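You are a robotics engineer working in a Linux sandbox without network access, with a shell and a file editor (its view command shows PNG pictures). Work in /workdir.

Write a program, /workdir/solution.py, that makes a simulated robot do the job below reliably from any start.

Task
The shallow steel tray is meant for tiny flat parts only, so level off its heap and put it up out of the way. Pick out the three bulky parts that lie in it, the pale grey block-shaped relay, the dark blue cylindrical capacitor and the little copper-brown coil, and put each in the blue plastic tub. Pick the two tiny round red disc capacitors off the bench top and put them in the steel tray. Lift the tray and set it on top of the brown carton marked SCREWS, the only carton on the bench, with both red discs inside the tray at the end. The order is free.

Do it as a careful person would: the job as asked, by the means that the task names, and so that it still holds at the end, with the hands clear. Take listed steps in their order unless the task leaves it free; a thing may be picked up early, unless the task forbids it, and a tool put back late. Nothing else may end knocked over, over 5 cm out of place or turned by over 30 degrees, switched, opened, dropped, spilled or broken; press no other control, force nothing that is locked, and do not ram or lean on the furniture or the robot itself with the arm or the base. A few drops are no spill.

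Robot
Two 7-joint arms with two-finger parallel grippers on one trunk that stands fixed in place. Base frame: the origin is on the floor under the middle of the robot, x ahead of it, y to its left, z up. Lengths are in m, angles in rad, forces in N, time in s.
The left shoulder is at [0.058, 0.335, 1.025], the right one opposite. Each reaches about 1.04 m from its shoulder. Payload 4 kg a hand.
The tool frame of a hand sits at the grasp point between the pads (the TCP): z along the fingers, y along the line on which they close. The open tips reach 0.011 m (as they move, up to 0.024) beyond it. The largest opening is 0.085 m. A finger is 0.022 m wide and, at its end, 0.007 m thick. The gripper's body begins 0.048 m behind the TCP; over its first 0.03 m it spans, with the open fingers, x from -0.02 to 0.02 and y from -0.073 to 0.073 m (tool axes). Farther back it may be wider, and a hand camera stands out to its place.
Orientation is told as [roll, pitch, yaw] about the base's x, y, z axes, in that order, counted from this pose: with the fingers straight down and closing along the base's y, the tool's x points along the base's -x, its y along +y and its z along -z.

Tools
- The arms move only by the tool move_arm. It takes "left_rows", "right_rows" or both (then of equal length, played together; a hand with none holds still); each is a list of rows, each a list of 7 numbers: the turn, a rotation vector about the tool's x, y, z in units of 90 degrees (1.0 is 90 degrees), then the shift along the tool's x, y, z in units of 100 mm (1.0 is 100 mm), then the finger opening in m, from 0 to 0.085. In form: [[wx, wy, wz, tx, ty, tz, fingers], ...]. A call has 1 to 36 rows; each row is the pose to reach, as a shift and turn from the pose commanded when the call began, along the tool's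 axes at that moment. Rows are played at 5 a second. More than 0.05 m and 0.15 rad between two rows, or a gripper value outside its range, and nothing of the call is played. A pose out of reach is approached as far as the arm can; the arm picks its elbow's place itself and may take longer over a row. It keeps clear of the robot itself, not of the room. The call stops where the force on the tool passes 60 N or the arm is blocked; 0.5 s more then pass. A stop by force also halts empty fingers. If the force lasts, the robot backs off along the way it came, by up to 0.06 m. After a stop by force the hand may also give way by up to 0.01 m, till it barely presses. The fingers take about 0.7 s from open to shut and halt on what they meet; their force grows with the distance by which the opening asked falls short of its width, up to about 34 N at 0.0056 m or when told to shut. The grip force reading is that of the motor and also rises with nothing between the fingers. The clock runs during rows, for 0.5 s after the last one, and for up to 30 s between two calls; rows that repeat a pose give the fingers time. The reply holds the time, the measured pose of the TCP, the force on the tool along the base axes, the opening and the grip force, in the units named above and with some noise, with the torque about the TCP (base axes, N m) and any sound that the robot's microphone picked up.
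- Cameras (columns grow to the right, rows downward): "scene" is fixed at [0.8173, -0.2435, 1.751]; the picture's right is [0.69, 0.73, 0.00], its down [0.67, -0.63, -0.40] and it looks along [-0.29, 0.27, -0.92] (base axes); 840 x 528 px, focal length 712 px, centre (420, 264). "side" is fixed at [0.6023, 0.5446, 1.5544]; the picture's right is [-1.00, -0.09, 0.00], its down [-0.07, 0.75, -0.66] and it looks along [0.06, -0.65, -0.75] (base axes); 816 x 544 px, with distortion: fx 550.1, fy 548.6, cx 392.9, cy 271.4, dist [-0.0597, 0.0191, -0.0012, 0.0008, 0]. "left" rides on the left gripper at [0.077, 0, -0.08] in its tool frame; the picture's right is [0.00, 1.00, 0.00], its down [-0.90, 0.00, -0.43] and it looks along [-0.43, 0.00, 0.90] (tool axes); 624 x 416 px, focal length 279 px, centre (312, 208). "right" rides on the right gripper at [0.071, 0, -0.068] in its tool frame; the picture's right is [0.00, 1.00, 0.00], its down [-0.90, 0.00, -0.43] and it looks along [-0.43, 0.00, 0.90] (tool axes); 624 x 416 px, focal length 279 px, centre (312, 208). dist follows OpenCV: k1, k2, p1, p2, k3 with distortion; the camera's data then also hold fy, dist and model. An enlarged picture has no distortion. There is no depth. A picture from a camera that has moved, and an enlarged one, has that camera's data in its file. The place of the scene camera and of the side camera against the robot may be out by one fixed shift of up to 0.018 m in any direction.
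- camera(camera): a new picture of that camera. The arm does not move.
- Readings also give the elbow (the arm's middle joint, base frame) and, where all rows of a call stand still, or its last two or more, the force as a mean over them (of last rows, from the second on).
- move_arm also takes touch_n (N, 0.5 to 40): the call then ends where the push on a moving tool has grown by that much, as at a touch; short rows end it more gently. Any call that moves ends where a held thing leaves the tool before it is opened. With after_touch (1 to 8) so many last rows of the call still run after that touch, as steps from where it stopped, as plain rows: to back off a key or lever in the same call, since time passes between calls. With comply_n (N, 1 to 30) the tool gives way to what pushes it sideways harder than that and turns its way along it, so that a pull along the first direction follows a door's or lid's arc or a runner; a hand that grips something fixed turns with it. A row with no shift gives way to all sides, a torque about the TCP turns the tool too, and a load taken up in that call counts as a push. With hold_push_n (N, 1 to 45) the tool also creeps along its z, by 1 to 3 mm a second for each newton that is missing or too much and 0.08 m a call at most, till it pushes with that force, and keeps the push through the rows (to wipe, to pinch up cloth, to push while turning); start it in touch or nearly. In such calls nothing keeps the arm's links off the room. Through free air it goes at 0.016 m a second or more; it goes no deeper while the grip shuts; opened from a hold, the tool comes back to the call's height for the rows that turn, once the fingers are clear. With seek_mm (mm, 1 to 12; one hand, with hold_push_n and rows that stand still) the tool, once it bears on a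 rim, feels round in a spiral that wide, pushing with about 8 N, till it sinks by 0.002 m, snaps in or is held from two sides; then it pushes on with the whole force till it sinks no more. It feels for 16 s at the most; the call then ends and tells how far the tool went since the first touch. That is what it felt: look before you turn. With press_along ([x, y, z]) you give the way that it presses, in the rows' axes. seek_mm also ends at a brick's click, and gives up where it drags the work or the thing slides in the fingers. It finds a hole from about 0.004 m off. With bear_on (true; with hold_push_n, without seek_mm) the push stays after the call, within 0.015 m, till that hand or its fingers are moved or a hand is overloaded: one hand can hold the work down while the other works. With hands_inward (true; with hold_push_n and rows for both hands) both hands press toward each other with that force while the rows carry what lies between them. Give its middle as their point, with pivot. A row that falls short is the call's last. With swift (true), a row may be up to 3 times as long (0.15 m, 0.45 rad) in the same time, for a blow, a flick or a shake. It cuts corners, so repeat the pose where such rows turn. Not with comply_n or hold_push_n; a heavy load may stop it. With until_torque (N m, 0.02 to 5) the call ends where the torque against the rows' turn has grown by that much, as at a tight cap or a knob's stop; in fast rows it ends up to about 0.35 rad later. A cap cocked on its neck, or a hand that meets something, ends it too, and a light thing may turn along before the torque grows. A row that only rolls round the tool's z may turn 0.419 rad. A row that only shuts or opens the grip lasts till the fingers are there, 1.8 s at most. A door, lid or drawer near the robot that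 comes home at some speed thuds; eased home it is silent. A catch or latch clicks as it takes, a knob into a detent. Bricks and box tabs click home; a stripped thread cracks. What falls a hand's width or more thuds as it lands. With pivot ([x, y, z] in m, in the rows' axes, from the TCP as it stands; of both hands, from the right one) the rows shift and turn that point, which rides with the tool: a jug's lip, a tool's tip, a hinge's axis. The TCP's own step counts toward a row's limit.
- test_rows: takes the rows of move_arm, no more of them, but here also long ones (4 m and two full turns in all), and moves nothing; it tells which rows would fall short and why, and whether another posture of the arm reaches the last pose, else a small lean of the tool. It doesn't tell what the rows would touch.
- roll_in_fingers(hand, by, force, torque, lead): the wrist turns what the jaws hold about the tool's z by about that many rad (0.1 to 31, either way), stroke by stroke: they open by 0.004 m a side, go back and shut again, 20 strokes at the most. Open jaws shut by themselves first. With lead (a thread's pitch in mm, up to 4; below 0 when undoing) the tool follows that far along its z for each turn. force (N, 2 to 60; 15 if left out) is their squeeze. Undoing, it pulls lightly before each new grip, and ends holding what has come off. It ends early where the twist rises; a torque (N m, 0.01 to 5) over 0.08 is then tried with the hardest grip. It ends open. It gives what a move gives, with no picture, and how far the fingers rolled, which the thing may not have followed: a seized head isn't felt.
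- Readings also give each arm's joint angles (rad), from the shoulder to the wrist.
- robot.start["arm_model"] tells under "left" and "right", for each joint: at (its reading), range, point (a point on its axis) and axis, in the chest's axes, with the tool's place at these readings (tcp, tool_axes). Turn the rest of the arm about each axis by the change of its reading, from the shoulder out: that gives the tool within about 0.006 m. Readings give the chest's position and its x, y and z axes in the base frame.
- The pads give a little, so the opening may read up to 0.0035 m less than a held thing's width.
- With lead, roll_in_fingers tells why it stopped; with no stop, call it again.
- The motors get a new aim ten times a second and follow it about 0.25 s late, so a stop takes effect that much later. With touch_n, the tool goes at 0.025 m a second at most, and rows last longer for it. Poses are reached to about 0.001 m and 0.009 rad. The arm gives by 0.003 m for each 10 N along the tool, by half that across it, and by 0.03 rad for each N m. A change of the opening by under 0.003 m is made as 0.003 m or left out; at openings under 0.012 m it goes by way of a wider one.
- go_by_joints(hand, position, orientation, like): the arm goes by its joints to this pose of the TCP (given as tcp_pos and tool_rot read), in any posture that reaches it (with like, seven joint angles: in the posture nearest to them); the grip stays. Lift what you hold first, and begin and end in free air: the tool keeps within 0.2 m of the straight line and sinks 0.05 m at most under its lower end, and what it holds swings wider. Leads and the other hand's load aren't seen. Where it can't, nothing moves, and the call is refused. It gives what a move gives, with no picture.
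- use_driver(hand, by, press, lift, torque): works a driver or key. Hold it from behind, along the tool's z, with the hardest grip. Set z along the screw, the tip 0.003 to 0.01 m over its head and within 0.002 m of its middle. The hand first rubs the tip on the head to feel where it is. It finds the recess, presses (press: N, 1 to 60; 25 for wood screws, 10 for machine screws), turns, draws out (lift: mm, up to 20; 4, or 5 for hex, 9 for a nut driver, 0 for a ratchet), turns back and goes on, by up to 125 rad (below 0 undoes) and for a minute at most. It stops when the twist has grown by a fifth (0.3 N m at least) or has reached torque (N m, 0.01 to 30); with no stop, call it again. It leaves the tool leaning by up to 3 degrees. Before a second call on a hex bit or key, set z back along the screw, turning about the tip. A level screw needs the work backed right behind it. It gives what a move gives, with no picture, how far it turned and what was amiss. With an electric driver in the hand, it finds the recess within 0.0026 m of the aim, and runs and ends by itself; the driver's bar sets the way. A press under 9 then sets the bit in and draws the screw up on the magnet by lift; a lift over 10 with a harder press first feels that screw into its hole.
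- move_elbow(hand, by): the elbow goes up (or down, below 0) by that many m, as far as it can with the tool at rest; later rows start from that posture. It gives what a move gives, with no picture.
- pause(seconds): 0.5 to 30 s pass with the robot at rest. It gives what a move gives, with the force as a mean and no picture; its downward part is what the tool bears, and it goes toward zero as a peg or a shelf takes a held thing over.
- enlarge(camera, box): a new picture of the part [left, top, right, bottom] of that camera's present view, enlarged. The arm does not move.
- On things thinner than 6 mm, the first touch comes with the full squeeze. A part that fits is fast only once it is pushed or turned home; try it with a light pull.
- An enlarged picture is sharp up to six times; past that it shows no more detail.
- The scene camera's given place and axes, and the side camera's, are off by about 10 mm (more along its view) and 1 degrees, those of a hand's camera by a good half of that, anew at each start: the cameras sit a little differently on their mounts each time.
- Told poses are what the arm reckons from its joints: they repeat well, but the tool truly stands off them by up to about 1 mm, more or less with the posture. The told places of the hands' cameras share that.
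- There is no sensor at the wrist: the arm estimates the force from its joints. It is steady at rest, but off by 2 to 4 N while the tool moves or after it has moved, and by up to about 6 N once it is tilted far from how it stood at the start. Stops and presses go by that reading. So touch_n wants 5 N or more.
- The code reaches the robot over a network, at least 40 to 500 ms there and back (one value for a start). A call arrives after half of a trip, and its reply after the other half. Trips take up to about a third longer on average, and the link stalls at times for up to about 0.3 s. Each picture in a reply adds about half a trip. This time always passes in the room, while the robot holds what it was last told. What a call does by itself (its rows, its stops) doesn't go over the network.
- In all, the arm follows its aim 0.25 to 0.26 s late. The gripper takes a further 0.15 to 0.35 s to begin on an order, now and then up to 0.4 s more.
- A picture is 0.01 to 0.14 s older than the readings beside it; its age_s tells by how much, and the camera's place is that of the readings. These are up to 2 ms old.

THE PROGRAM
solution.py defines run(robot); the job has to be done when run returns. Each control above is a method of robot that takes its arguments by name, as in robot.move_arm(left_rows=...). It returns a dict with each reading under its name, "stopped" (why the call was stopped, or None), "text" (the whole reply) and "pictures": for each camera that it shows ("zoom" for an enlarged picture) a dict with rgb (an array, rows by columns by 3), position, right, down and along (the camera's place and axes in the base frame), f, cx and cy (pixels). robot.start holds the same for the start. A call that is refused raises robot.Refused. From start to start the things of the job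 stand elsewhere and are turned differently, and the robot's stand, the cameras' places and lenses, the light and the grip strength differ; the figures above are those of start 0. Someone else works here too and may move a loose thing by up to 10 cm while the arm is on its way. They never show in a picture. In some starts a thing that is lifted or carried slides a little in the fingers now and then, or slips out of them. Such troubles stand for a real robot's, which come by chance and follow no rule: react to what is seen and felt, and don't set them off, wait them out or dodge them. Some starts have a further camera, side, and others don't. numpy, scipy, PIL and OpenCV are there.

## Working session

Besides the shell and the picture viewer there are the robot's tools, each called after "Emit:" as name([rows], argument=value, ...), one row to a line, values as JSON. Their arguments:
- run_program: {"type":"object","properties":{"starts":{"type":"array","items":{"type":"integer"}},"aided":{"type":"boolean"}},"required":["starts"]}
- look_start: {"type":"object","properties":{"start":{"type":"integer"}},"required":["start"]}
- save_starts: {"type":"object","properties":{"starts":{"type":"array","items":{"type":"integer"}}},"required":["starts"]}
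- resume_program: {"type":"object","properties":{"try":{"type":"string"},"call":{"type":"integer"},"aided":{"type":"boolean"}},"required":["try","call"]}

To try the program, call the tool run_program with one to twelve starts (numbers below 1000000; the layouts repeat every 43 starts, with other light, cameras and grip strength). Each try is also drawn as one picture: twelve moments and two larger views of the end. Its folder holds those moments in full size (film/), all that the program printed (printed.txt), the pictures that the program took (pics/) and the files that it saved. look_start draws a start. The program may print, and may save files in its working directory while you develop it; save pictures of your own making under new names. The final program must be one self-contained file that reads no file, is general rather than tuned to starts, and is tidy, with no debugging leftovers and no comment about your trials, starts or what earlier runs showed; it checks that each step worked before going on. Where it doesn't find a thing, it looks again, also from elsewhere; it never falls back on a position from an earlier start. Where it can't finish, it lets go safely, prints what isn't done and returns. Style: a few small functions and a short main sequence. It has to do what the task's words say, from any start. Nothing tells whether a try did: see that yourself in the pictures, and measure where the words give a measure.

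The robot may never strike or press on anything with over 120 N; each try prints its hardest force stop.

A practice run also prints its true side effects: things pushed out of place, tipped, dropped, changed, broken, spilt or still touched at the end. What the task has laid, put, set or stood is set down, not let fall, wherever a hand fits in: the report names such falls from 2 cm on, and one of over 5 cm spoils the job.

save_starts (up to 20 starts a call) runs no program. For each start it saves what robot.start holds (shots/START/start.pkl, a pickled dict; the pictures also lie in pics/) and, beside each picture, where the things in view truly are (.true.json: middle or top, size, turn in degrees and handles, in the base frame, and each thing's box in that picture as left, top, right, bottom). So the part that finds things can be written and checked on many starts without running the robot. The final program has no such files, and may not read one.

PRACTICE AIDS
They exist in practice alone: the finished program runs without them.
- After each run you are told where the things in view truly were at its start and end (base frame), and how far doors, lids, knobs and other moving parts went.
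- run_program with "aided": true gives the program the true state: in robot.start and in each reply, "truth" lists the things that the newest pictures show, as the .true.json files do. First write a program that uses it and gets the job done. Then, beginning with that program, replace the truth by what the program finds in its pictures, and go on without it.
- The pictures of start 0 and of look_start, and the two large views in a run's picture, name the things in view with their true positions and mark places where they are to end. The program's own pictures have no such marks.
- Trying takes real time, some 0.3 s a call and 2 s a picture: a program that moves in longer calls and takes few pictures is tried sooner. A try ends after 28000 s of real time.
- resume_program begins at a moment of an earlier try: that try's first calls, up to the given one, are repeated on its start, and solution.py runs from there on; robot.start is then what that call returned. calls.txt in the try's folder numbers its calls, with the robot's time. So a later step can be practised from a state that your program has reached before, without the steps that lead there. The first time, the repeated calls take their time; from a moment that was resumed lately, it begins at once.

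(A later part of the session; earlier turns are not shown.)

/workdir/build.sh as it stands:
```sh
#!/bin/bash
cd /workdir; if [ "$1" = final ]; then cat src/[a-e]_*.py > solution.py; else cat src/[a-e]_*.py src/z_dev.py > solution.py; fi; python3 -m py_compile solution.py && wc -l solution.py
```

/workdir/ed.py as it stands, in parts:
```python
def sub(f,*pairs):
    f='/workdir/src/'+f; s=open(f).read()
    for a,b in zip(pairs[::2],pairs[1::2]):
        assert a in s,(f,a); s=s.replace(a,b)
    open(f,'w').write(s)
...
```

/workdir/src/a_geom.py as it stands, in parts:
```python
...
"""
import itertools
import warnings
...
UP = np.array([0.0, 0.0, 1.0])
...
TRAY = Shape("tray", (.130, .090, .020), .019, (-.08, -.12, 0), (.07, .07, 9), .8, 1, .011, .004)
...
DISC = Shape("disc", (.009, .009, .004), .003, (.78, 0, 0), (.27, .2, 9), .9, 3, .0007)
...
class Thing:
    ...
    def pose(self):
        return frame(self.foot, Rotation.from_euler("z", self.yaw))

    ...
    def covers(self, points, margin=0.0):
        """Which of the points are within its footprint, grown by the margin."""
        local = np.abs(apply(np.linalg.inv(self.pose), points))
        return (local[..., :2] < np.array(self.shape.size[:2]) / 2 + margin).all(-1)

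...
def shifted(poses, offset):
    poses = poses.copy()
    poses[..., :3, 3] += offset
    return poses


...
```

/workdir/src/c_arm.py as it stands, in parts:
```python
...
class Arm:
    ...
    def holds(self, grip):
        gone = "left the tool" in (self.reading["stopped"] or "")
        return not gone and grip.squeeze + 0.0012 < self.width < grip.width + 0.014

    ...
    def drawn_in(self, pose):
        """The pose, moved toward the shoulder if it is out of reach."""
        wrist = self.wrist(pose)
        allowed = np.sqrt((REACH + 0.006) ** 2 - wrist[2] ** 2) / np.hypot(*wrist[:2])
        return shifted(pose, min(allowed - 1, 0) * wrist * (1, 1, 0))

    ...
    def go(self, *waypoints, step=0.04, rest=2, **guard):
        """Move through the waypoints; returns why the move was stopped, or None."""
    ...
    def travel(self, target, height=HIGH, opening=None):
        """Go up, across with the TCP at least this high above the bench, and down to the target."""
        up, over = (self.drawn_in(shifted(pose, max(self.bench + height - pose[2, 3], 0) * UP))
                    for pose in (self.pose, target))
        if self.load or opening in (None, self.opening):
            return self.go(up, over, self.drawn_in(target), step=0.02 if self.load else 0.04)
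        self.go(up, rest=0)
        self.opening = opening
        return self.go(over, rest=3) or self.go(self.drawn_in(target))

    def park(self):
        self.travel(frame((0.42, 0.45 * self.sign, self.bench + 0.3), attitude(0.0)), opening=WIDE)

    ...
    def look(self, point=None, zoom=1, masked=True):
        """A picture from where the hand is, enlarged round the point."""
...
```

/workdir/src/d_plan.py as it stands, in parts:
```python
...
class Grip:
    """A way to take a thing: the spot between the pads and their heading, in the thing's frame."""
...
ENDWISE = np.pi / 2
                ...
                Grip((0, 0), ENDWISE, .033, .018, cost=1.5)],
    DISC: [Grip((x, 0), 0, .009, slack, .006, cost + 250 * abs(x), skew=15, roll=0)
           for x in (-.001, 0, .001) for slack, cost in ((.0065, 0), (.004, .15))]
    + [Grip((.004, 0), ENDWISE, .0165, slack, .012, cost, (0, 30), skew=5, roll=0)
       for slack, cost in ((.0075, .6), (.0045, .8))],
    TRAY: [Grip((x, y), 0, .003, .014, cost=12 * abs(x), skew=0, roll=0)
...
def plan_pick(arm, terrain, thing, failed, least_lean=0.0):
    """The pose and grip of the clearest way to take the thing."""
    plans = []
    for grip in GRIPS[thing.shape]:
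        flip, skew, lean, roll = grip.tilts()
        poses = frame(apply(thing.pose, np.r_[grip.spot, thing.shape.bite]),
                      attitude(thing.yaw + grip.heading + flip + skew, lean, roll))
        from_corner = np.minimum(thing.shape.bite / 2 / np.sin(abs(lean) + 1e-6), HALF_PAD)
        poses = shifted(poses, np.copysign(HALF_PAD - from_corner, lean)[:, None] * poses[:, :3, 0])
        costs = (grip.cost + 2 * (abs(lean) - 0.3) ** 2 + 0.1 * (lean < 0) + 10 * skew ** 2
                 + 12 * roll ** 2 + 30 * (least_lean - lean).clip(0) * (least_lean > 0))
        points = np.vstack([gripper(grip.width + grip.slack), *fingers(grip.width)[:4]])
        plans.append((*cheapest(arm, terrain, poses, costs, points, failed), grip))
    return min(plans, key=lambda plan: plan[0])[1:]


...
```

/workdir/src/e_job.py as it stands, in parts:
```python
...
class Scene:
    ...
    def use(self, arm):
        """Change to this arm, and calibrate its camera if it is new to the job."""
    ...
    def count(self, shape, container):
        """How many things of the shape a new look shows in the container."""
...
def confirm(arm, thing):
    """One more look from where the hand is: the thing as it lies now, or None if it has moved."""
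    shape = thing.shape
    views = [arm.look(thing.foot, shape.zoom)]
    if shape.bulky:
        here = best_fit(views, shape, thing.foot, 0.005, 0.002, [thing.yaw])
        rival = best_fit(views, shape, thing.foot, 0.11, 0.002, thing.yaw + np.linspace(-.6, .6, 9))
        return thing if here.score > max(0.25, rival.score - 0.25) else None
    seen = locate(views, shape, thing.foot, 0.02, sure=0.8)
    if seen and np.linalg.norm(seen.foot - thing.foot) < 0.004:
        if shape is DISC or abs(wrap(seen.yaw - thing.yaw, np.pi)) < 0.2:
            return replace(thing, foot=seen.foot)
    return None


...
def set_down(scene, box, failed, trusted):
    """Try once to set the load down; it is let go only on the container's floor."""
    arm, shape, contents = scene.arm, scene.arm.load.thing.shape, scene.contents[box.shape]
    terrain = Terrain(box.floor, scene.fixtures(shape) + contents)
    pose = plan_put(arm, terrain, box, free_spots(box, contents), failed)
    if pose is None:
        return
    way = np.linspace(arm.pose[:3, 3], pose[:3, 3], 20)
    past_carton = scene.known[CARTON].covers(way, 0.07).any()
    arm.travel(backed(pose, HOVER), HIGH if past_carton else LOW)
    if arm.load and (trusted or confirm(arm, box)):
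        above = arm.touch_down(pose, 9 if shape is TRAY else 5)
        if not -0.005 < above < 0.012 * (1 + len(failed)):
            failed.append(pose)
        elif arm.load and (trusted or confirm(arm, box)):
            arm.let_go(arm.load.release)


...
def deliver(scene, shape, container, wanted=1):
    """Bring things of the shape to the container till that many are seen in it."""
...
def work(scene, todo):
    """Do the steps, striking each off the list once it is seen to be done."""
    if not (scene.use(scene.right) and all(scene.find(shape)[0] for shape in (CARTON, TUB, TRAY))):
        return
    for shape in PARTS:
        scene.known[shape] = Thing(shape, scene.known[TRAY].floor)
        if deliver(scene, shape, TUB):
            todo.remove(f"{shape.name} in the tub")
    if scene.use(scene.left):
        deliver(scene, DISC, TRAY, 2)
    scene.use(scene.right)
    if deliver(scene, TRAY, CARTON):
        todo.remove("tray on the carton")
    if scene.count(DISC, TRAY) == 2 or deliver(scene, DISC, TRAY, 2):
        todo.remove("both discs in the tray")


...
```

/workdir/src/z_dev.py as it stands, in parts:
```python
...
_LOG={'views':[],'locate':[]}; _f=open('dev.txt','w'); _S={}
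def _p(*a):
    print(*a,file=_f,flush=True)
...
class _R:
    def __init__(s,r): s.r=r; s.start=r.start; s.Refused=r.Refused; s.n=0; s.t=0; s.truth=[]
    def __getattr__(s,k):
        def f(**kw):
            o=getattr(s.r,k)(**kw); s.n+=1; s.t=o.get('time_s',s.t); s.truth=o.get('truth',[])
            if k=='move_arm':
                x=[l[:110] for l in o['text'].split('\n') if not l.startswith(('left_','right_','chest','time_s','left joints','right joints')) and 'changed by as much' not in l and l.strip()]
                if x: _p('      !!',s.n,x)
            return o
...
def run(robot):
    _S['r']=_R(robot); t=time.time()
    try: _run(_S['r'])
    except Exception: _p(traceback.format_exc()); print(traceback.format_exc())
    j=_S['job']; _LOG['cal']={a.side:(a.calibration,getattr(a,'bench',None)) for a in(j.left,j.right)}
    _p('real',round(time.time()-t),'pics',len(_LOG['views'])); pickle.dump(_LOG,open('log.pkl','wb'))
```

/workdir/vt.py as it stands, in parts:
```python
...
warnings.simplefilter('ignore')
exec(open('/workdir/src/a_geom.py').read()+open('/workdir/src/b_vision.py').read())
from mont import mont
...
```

View /workdir/runs/021_start72/film.png

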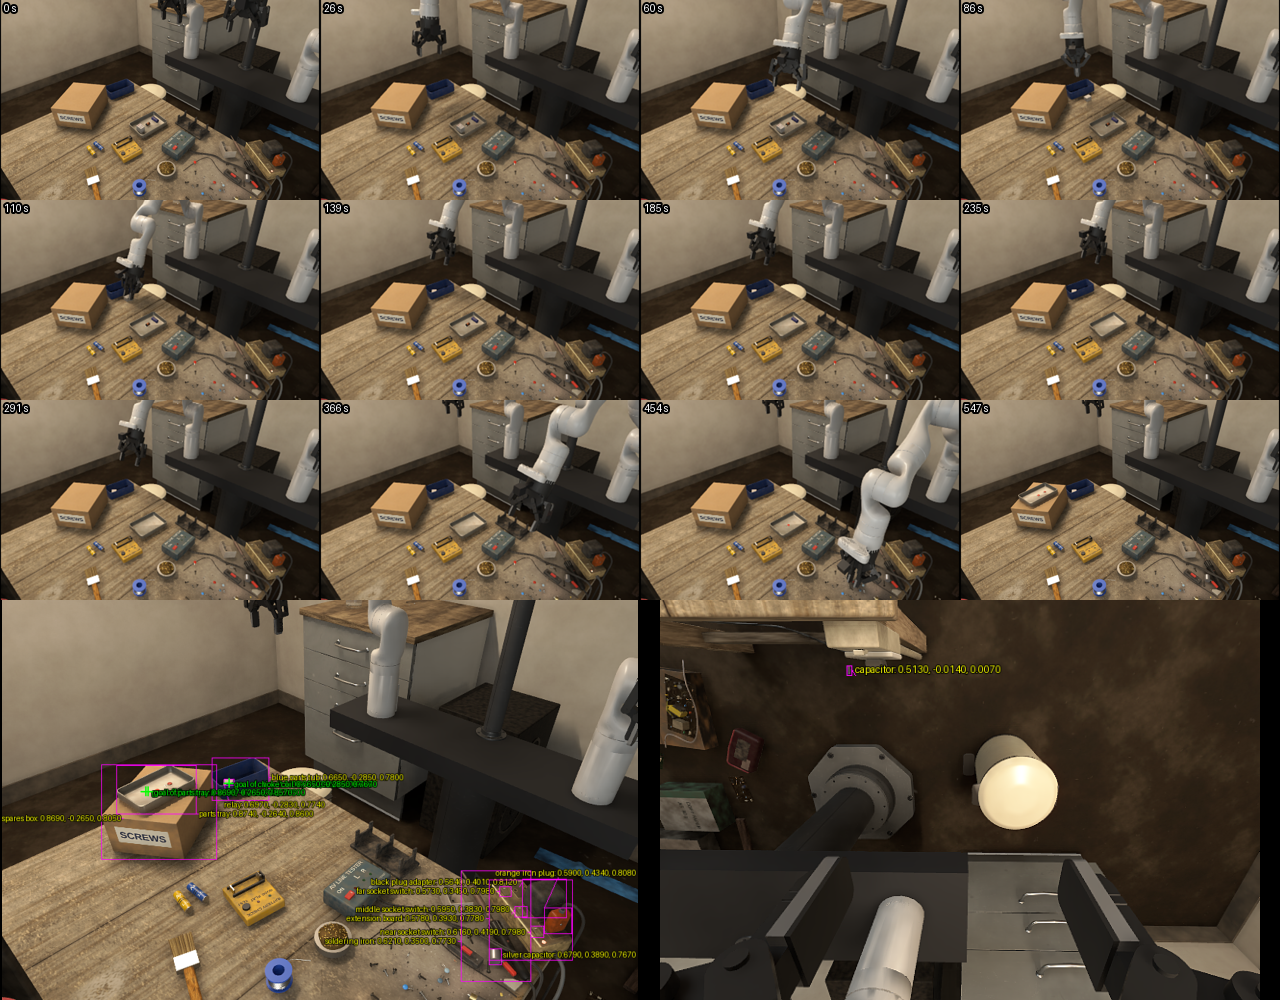

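```bash
cd /workdir && cat ed.py && python - <<'E'
from ed import *
sub('d_plan.py','''    DISC: [Grip((x, 0), 0, .009, slack, .006, cost + 250 * abs(x), skew=15, roll=0)
           for x in (-.001, 0, .001) for slack, cost in ((.0065, 0), (.004, .15))]
    + [Grip((.004, 0), ENDWISE, .0165, slack, .012, cost, (0, 30), skew=5, roll=0)
       for slack, cost in ((.0075, .6), (.0045, .8))],''','''    # A disc is taken across its leads, or endwise; a pad's corner alone is the more forgiving.
    DISC: [Grip((x, 0), 0, .009, slack, .0055, cost + 40 * abs(x - .003), (30, 45), skew, roll=0)
           for x in (.001, .003, .005, .007)
           for slack, skew, cost in ((.0065, 10, 0), (.004, 5, .15), (.011, 35, .2))]
    + [Grip((x, 0), 0, .009, slack, .0055, cost, (0, 28), skew=5, roll=0)
       for x in (.001, .0085) for slack, cost in ((.0065, .35), (.004, .5))]
    + [Grip((.004, 0), ENDWISE, .0165, slack, .012, cost, (0, 30), skew=5, roll=0)
       for slack, cost in ((.0075, .9), (.0045, 1.1))],''',
'10 * skew ** 2','4 * skew ** 2')
sub('c_arm.py','''        return not gone and grip.squeeze + 0.0012 < self.width < grip.width + 0.014''',
'''        pressing = self.reading[f"{self.side}_grip_force"] > 1.5
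        return pressing and not gone and 0.0012 + 0.7 * grip.squeeze < self.width < grip.width + 0.014''',
'''        """Go up, across with the TCP at least this high above the bench, and down to the target."""
''','''        """Go up, across with the TCP at least this high above the bench, and down to the target."""
        if abs(self.reading[f"{self.side}_joint angles"][0]) > 2 and not self.load:
            self.unwind()
''',
'''    def park(self):''','''    def unwind(self):
        """Return to the starting posture, before the shoulder winds round to its stop."""
        position, orientation, like = (self.robot.start[f"{self.side}_{name}"]
                                       for name in ("tcp_pos", "tool_rot", "joint angles"))
        self.go(self.drawn_in(shifted(self.pose, (position[2] - self.pose[2, 3]) * UP)))
        with contextlib.suppress(self.robot.Refused):
            self.reading = self.robot.go_by_joints(hand=self.side, position=position,
                                                   orientation=orientation, like=like)

    def park(self):''')
sub('a_geom.py','import itertools','import contextlib\nimport itertools')
sub('e_job.py','''    views = [arm.look(thing.foot, shape.zoom)]
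''','''    views = [(arm.look_past_fingers if shape is DISC else arm.look)(thing.foot, shape.zoom)]
''','covers(way, 0.07)','covers(way, 0.045)',
'''    if scene.use(scene.left):
        deliver(scene, DISC, TRAY, 2)
''','''    filled = scene.use(scene.left) and deliver(scene, DISC, TRAY, 2)
''','''    if scene.count(DISC, TRAY) == 2 or deliver(scene, DISC, TRAY, 2):''','''    if filled and (scene.count(DISC, TRAY) == 2 or deliver(scene, DISC, TRAY, 2)):''')
sub('z_dev.py',"""            if k=='move_arm':
""","""            if k=='go_by_joints': _p('      !! BYJ',s.n,o['text'][:200])
            if k=='move_arm':
                for h in('left','right'):
                    J=o[h+'_joint angles']; s.j[h]=max(s.j.get(h,0),abs(J[0]))
                    if h+'_rows' in kw and (abs(J[0])>1.9 or J[1]<0): _p('      JJ',s.n,h,J,o[h+'_tcp_pos'],o[h+'_tool_rot'])
""","s.truth=[]\n","s.truth=[]; s.j={}\n","'pics',len(_LOG['views']))","'pics',len(_LOG['views']),'j1',*_S['r'].j.values())")
E
./build.sh; sed -i 's/txt=.*t2=/txt="%s c%.2f l%.0f w%.0f+%.0f s%.0f k%.0f"%(r[4:].replace("start",""),c,-l,g.width*1e3,g.slack*1e3,g.spot[0]*1e3,np.degrees(wrap(np.radians(h)-d.yaw-g.heading,np.pi))); t2=/' lit3.py; time python lit3.py 0.7 013 018 021
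```

```text
def sub(f,*pairs):
    f='/workdir/src/'+f; s=open(f).read()
    for a,b in zip(pairs[::2],pairs[1::2]):
        assert a in s,(f,a); s=s.replace(a,b)
    open(f,'w').write(s)
def cut(f,a,b,new):
    f='/workdir/src/'+f; s=open(f).read(); i=s.index(a); j=s.index(b,i) if b else len(s); open(f,'w').write(s[:i]+new+s[j:])
1084 solution.py
1 c0.96 l28 w16+8 s4 k0  0.7s
11 c1.32 l42 w9+4 s1 k5 24.3 screw 0.7s
20 c0.90 l17 w16+8 s4 k0 7.2 screw 0.7s
20 c0.87 l22 w9+6 s8 k-5 2.6 resistor 0.7s
3 c2.80 l35 w9+11 s1 k-25 1.6 rosin crumb 0.7s
30 c0.34 l30 w9+6 s7 k0 2.7 diode 0.8s
10 c0.90 l17 w16+8 s4 k0 5.4 resistor 0.7s
15 c0.62 l32 w9+11 s3 k-15 0.0 disc capacitor 0.7s
20 c0.90 l17 w16+8 s4 k0 7.2 screw 0.7s
20 c0.75 l30 w9+6 s3 k-10 7.2 screw 0.7s
20 c0.35 l35 w9+6 s5 k0 2.9 screw 0.8s
20 c1.23 l30 w9+11 s7 k-25 3.9 resistor 0.8s
26 c2.44 l30 w9+11 s1 k-30 8.1 screw 0.8s
26 c0.98 l37 w9+11 s1 k-15  0.6s
27 c1.31 l30 w9+11 s1 k25 19.7 screw 0.7s
27 c2.94 l20 w16+8 s4 k5 2.4 screw 0.7s
3 c3.27 l35 w9+11 s3 k-35 1.5 rosin crumb 0.8s
3 c1.04 l17 w16+8 s4 k-5 9.2 plastic shard 0.8s
36 c0.93 l17 w16+8 s4 k-5 2.6 screw 0.6s
47 c4.60 l30 w9+6 s3 k0 2.8 long screw 0.7s
47 c2.14 l17 w16+8 s4 k-5 0.8 rosin crumb 0.7s
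49 c0.12 l30 w9+6 s3 k0 2.0 disc capacitor 0.7s
59 c0.94 l12 w16+8 s4 k-5 24.8 screw 0.6s
63 c0.90 l17 w16+8 s4 k0 6.3 screw 0.6s
63 c17.11 l27 w16+8 s4 k5  0.6s
66 c1.39 l30 w9+11 s1 k-25  0.6s
66 c1.95 l42 w9+11 s1 k15  0.7s
66 c0.94 l38 w9+11 s3 k20 8.3 screw 0.7s
72 c0.74 l37 w9+6 s1 k-10 14.4 screw 0.7s
72 c0.11 l30 w9+6 s3 k0 0.0 disc capacitor 0.7s
74 c1.54 l45 w9+11 s1 k20 11.3 screw 0.7s
74 c0.51 l35 w9+6 s7 k5 0.7 screw 0.7s
80 c0.74 l38 w9+11 s3 k-15 6.7 resistor 0.6s
82 c0.79 l40 w9+4 s3 k-5 0.3 screw 0.7s
84 c0.90 l20 w16+8 s4 k0 16.4 screw 0.6s
84 c0.90 l20 w16+8 s4 k0 14.0 screw 0.6s
real	0m49.105s
user	0m47.142s
sys	0m1.719s
```

View /tmp/m.png

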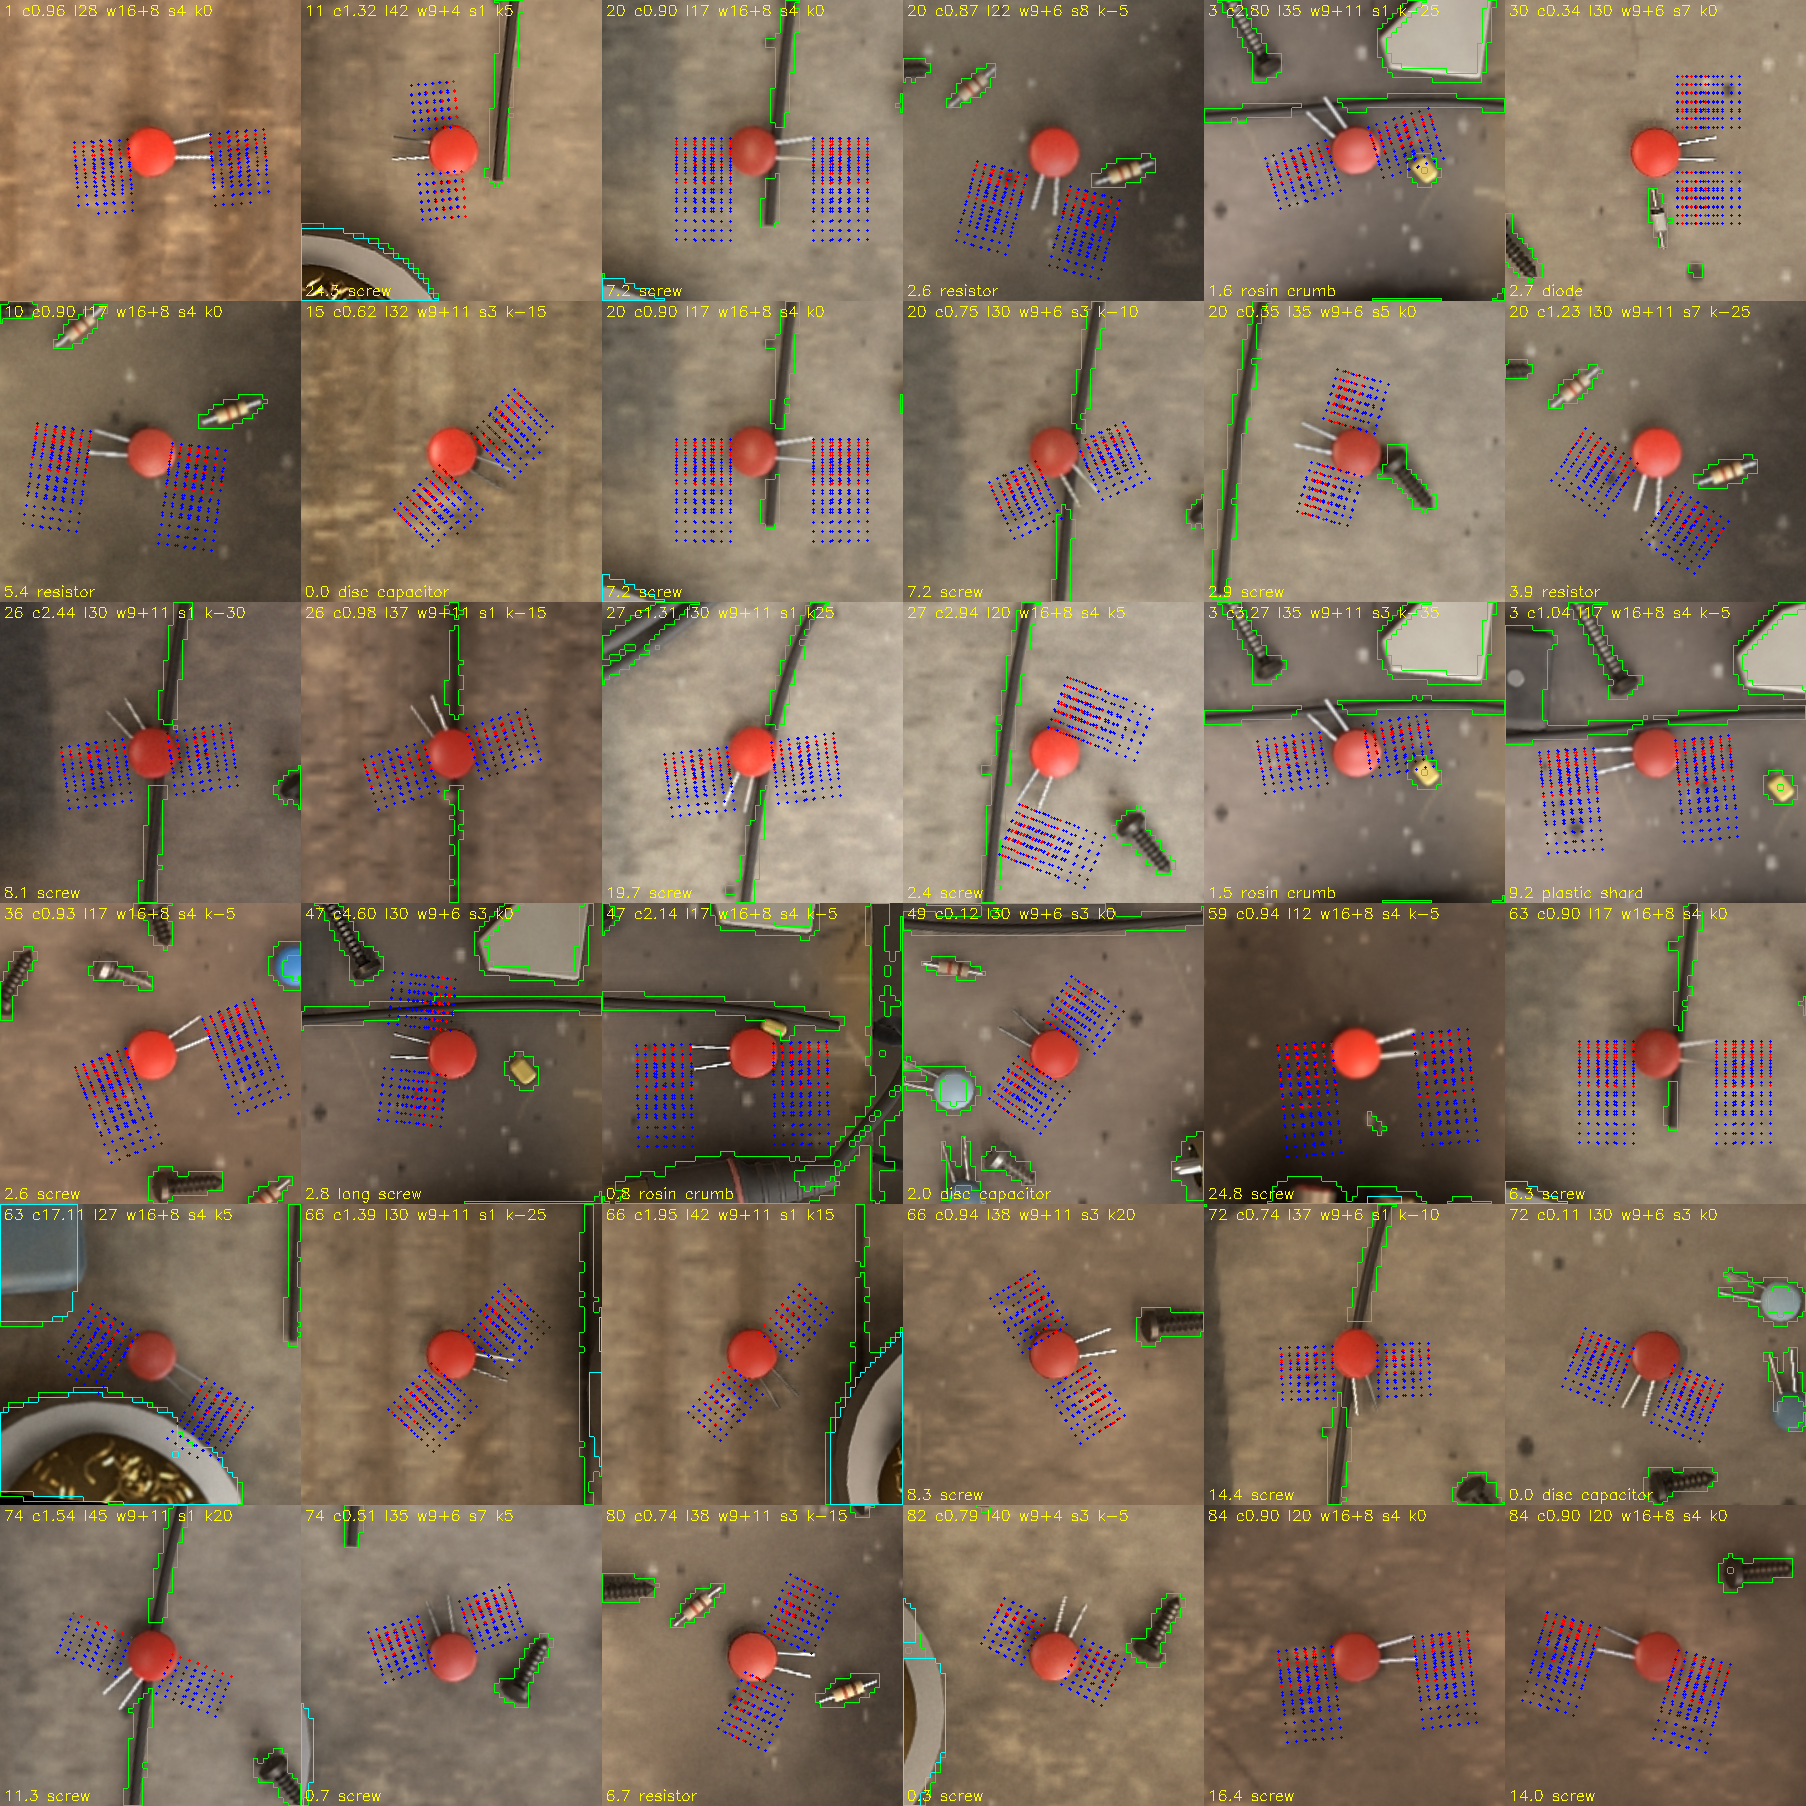

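```bash
cd /workdir && python - <<'E'
from ed import *
sub('z_dev.py',"'j1',*_S['r'].j.values())","'j1',*_S['r'].j.values(),'MB',__import__('resource').getrusage(0).ru_maxrss//1024)")
E
./build.sh
```

```text
1084 solution.py
```

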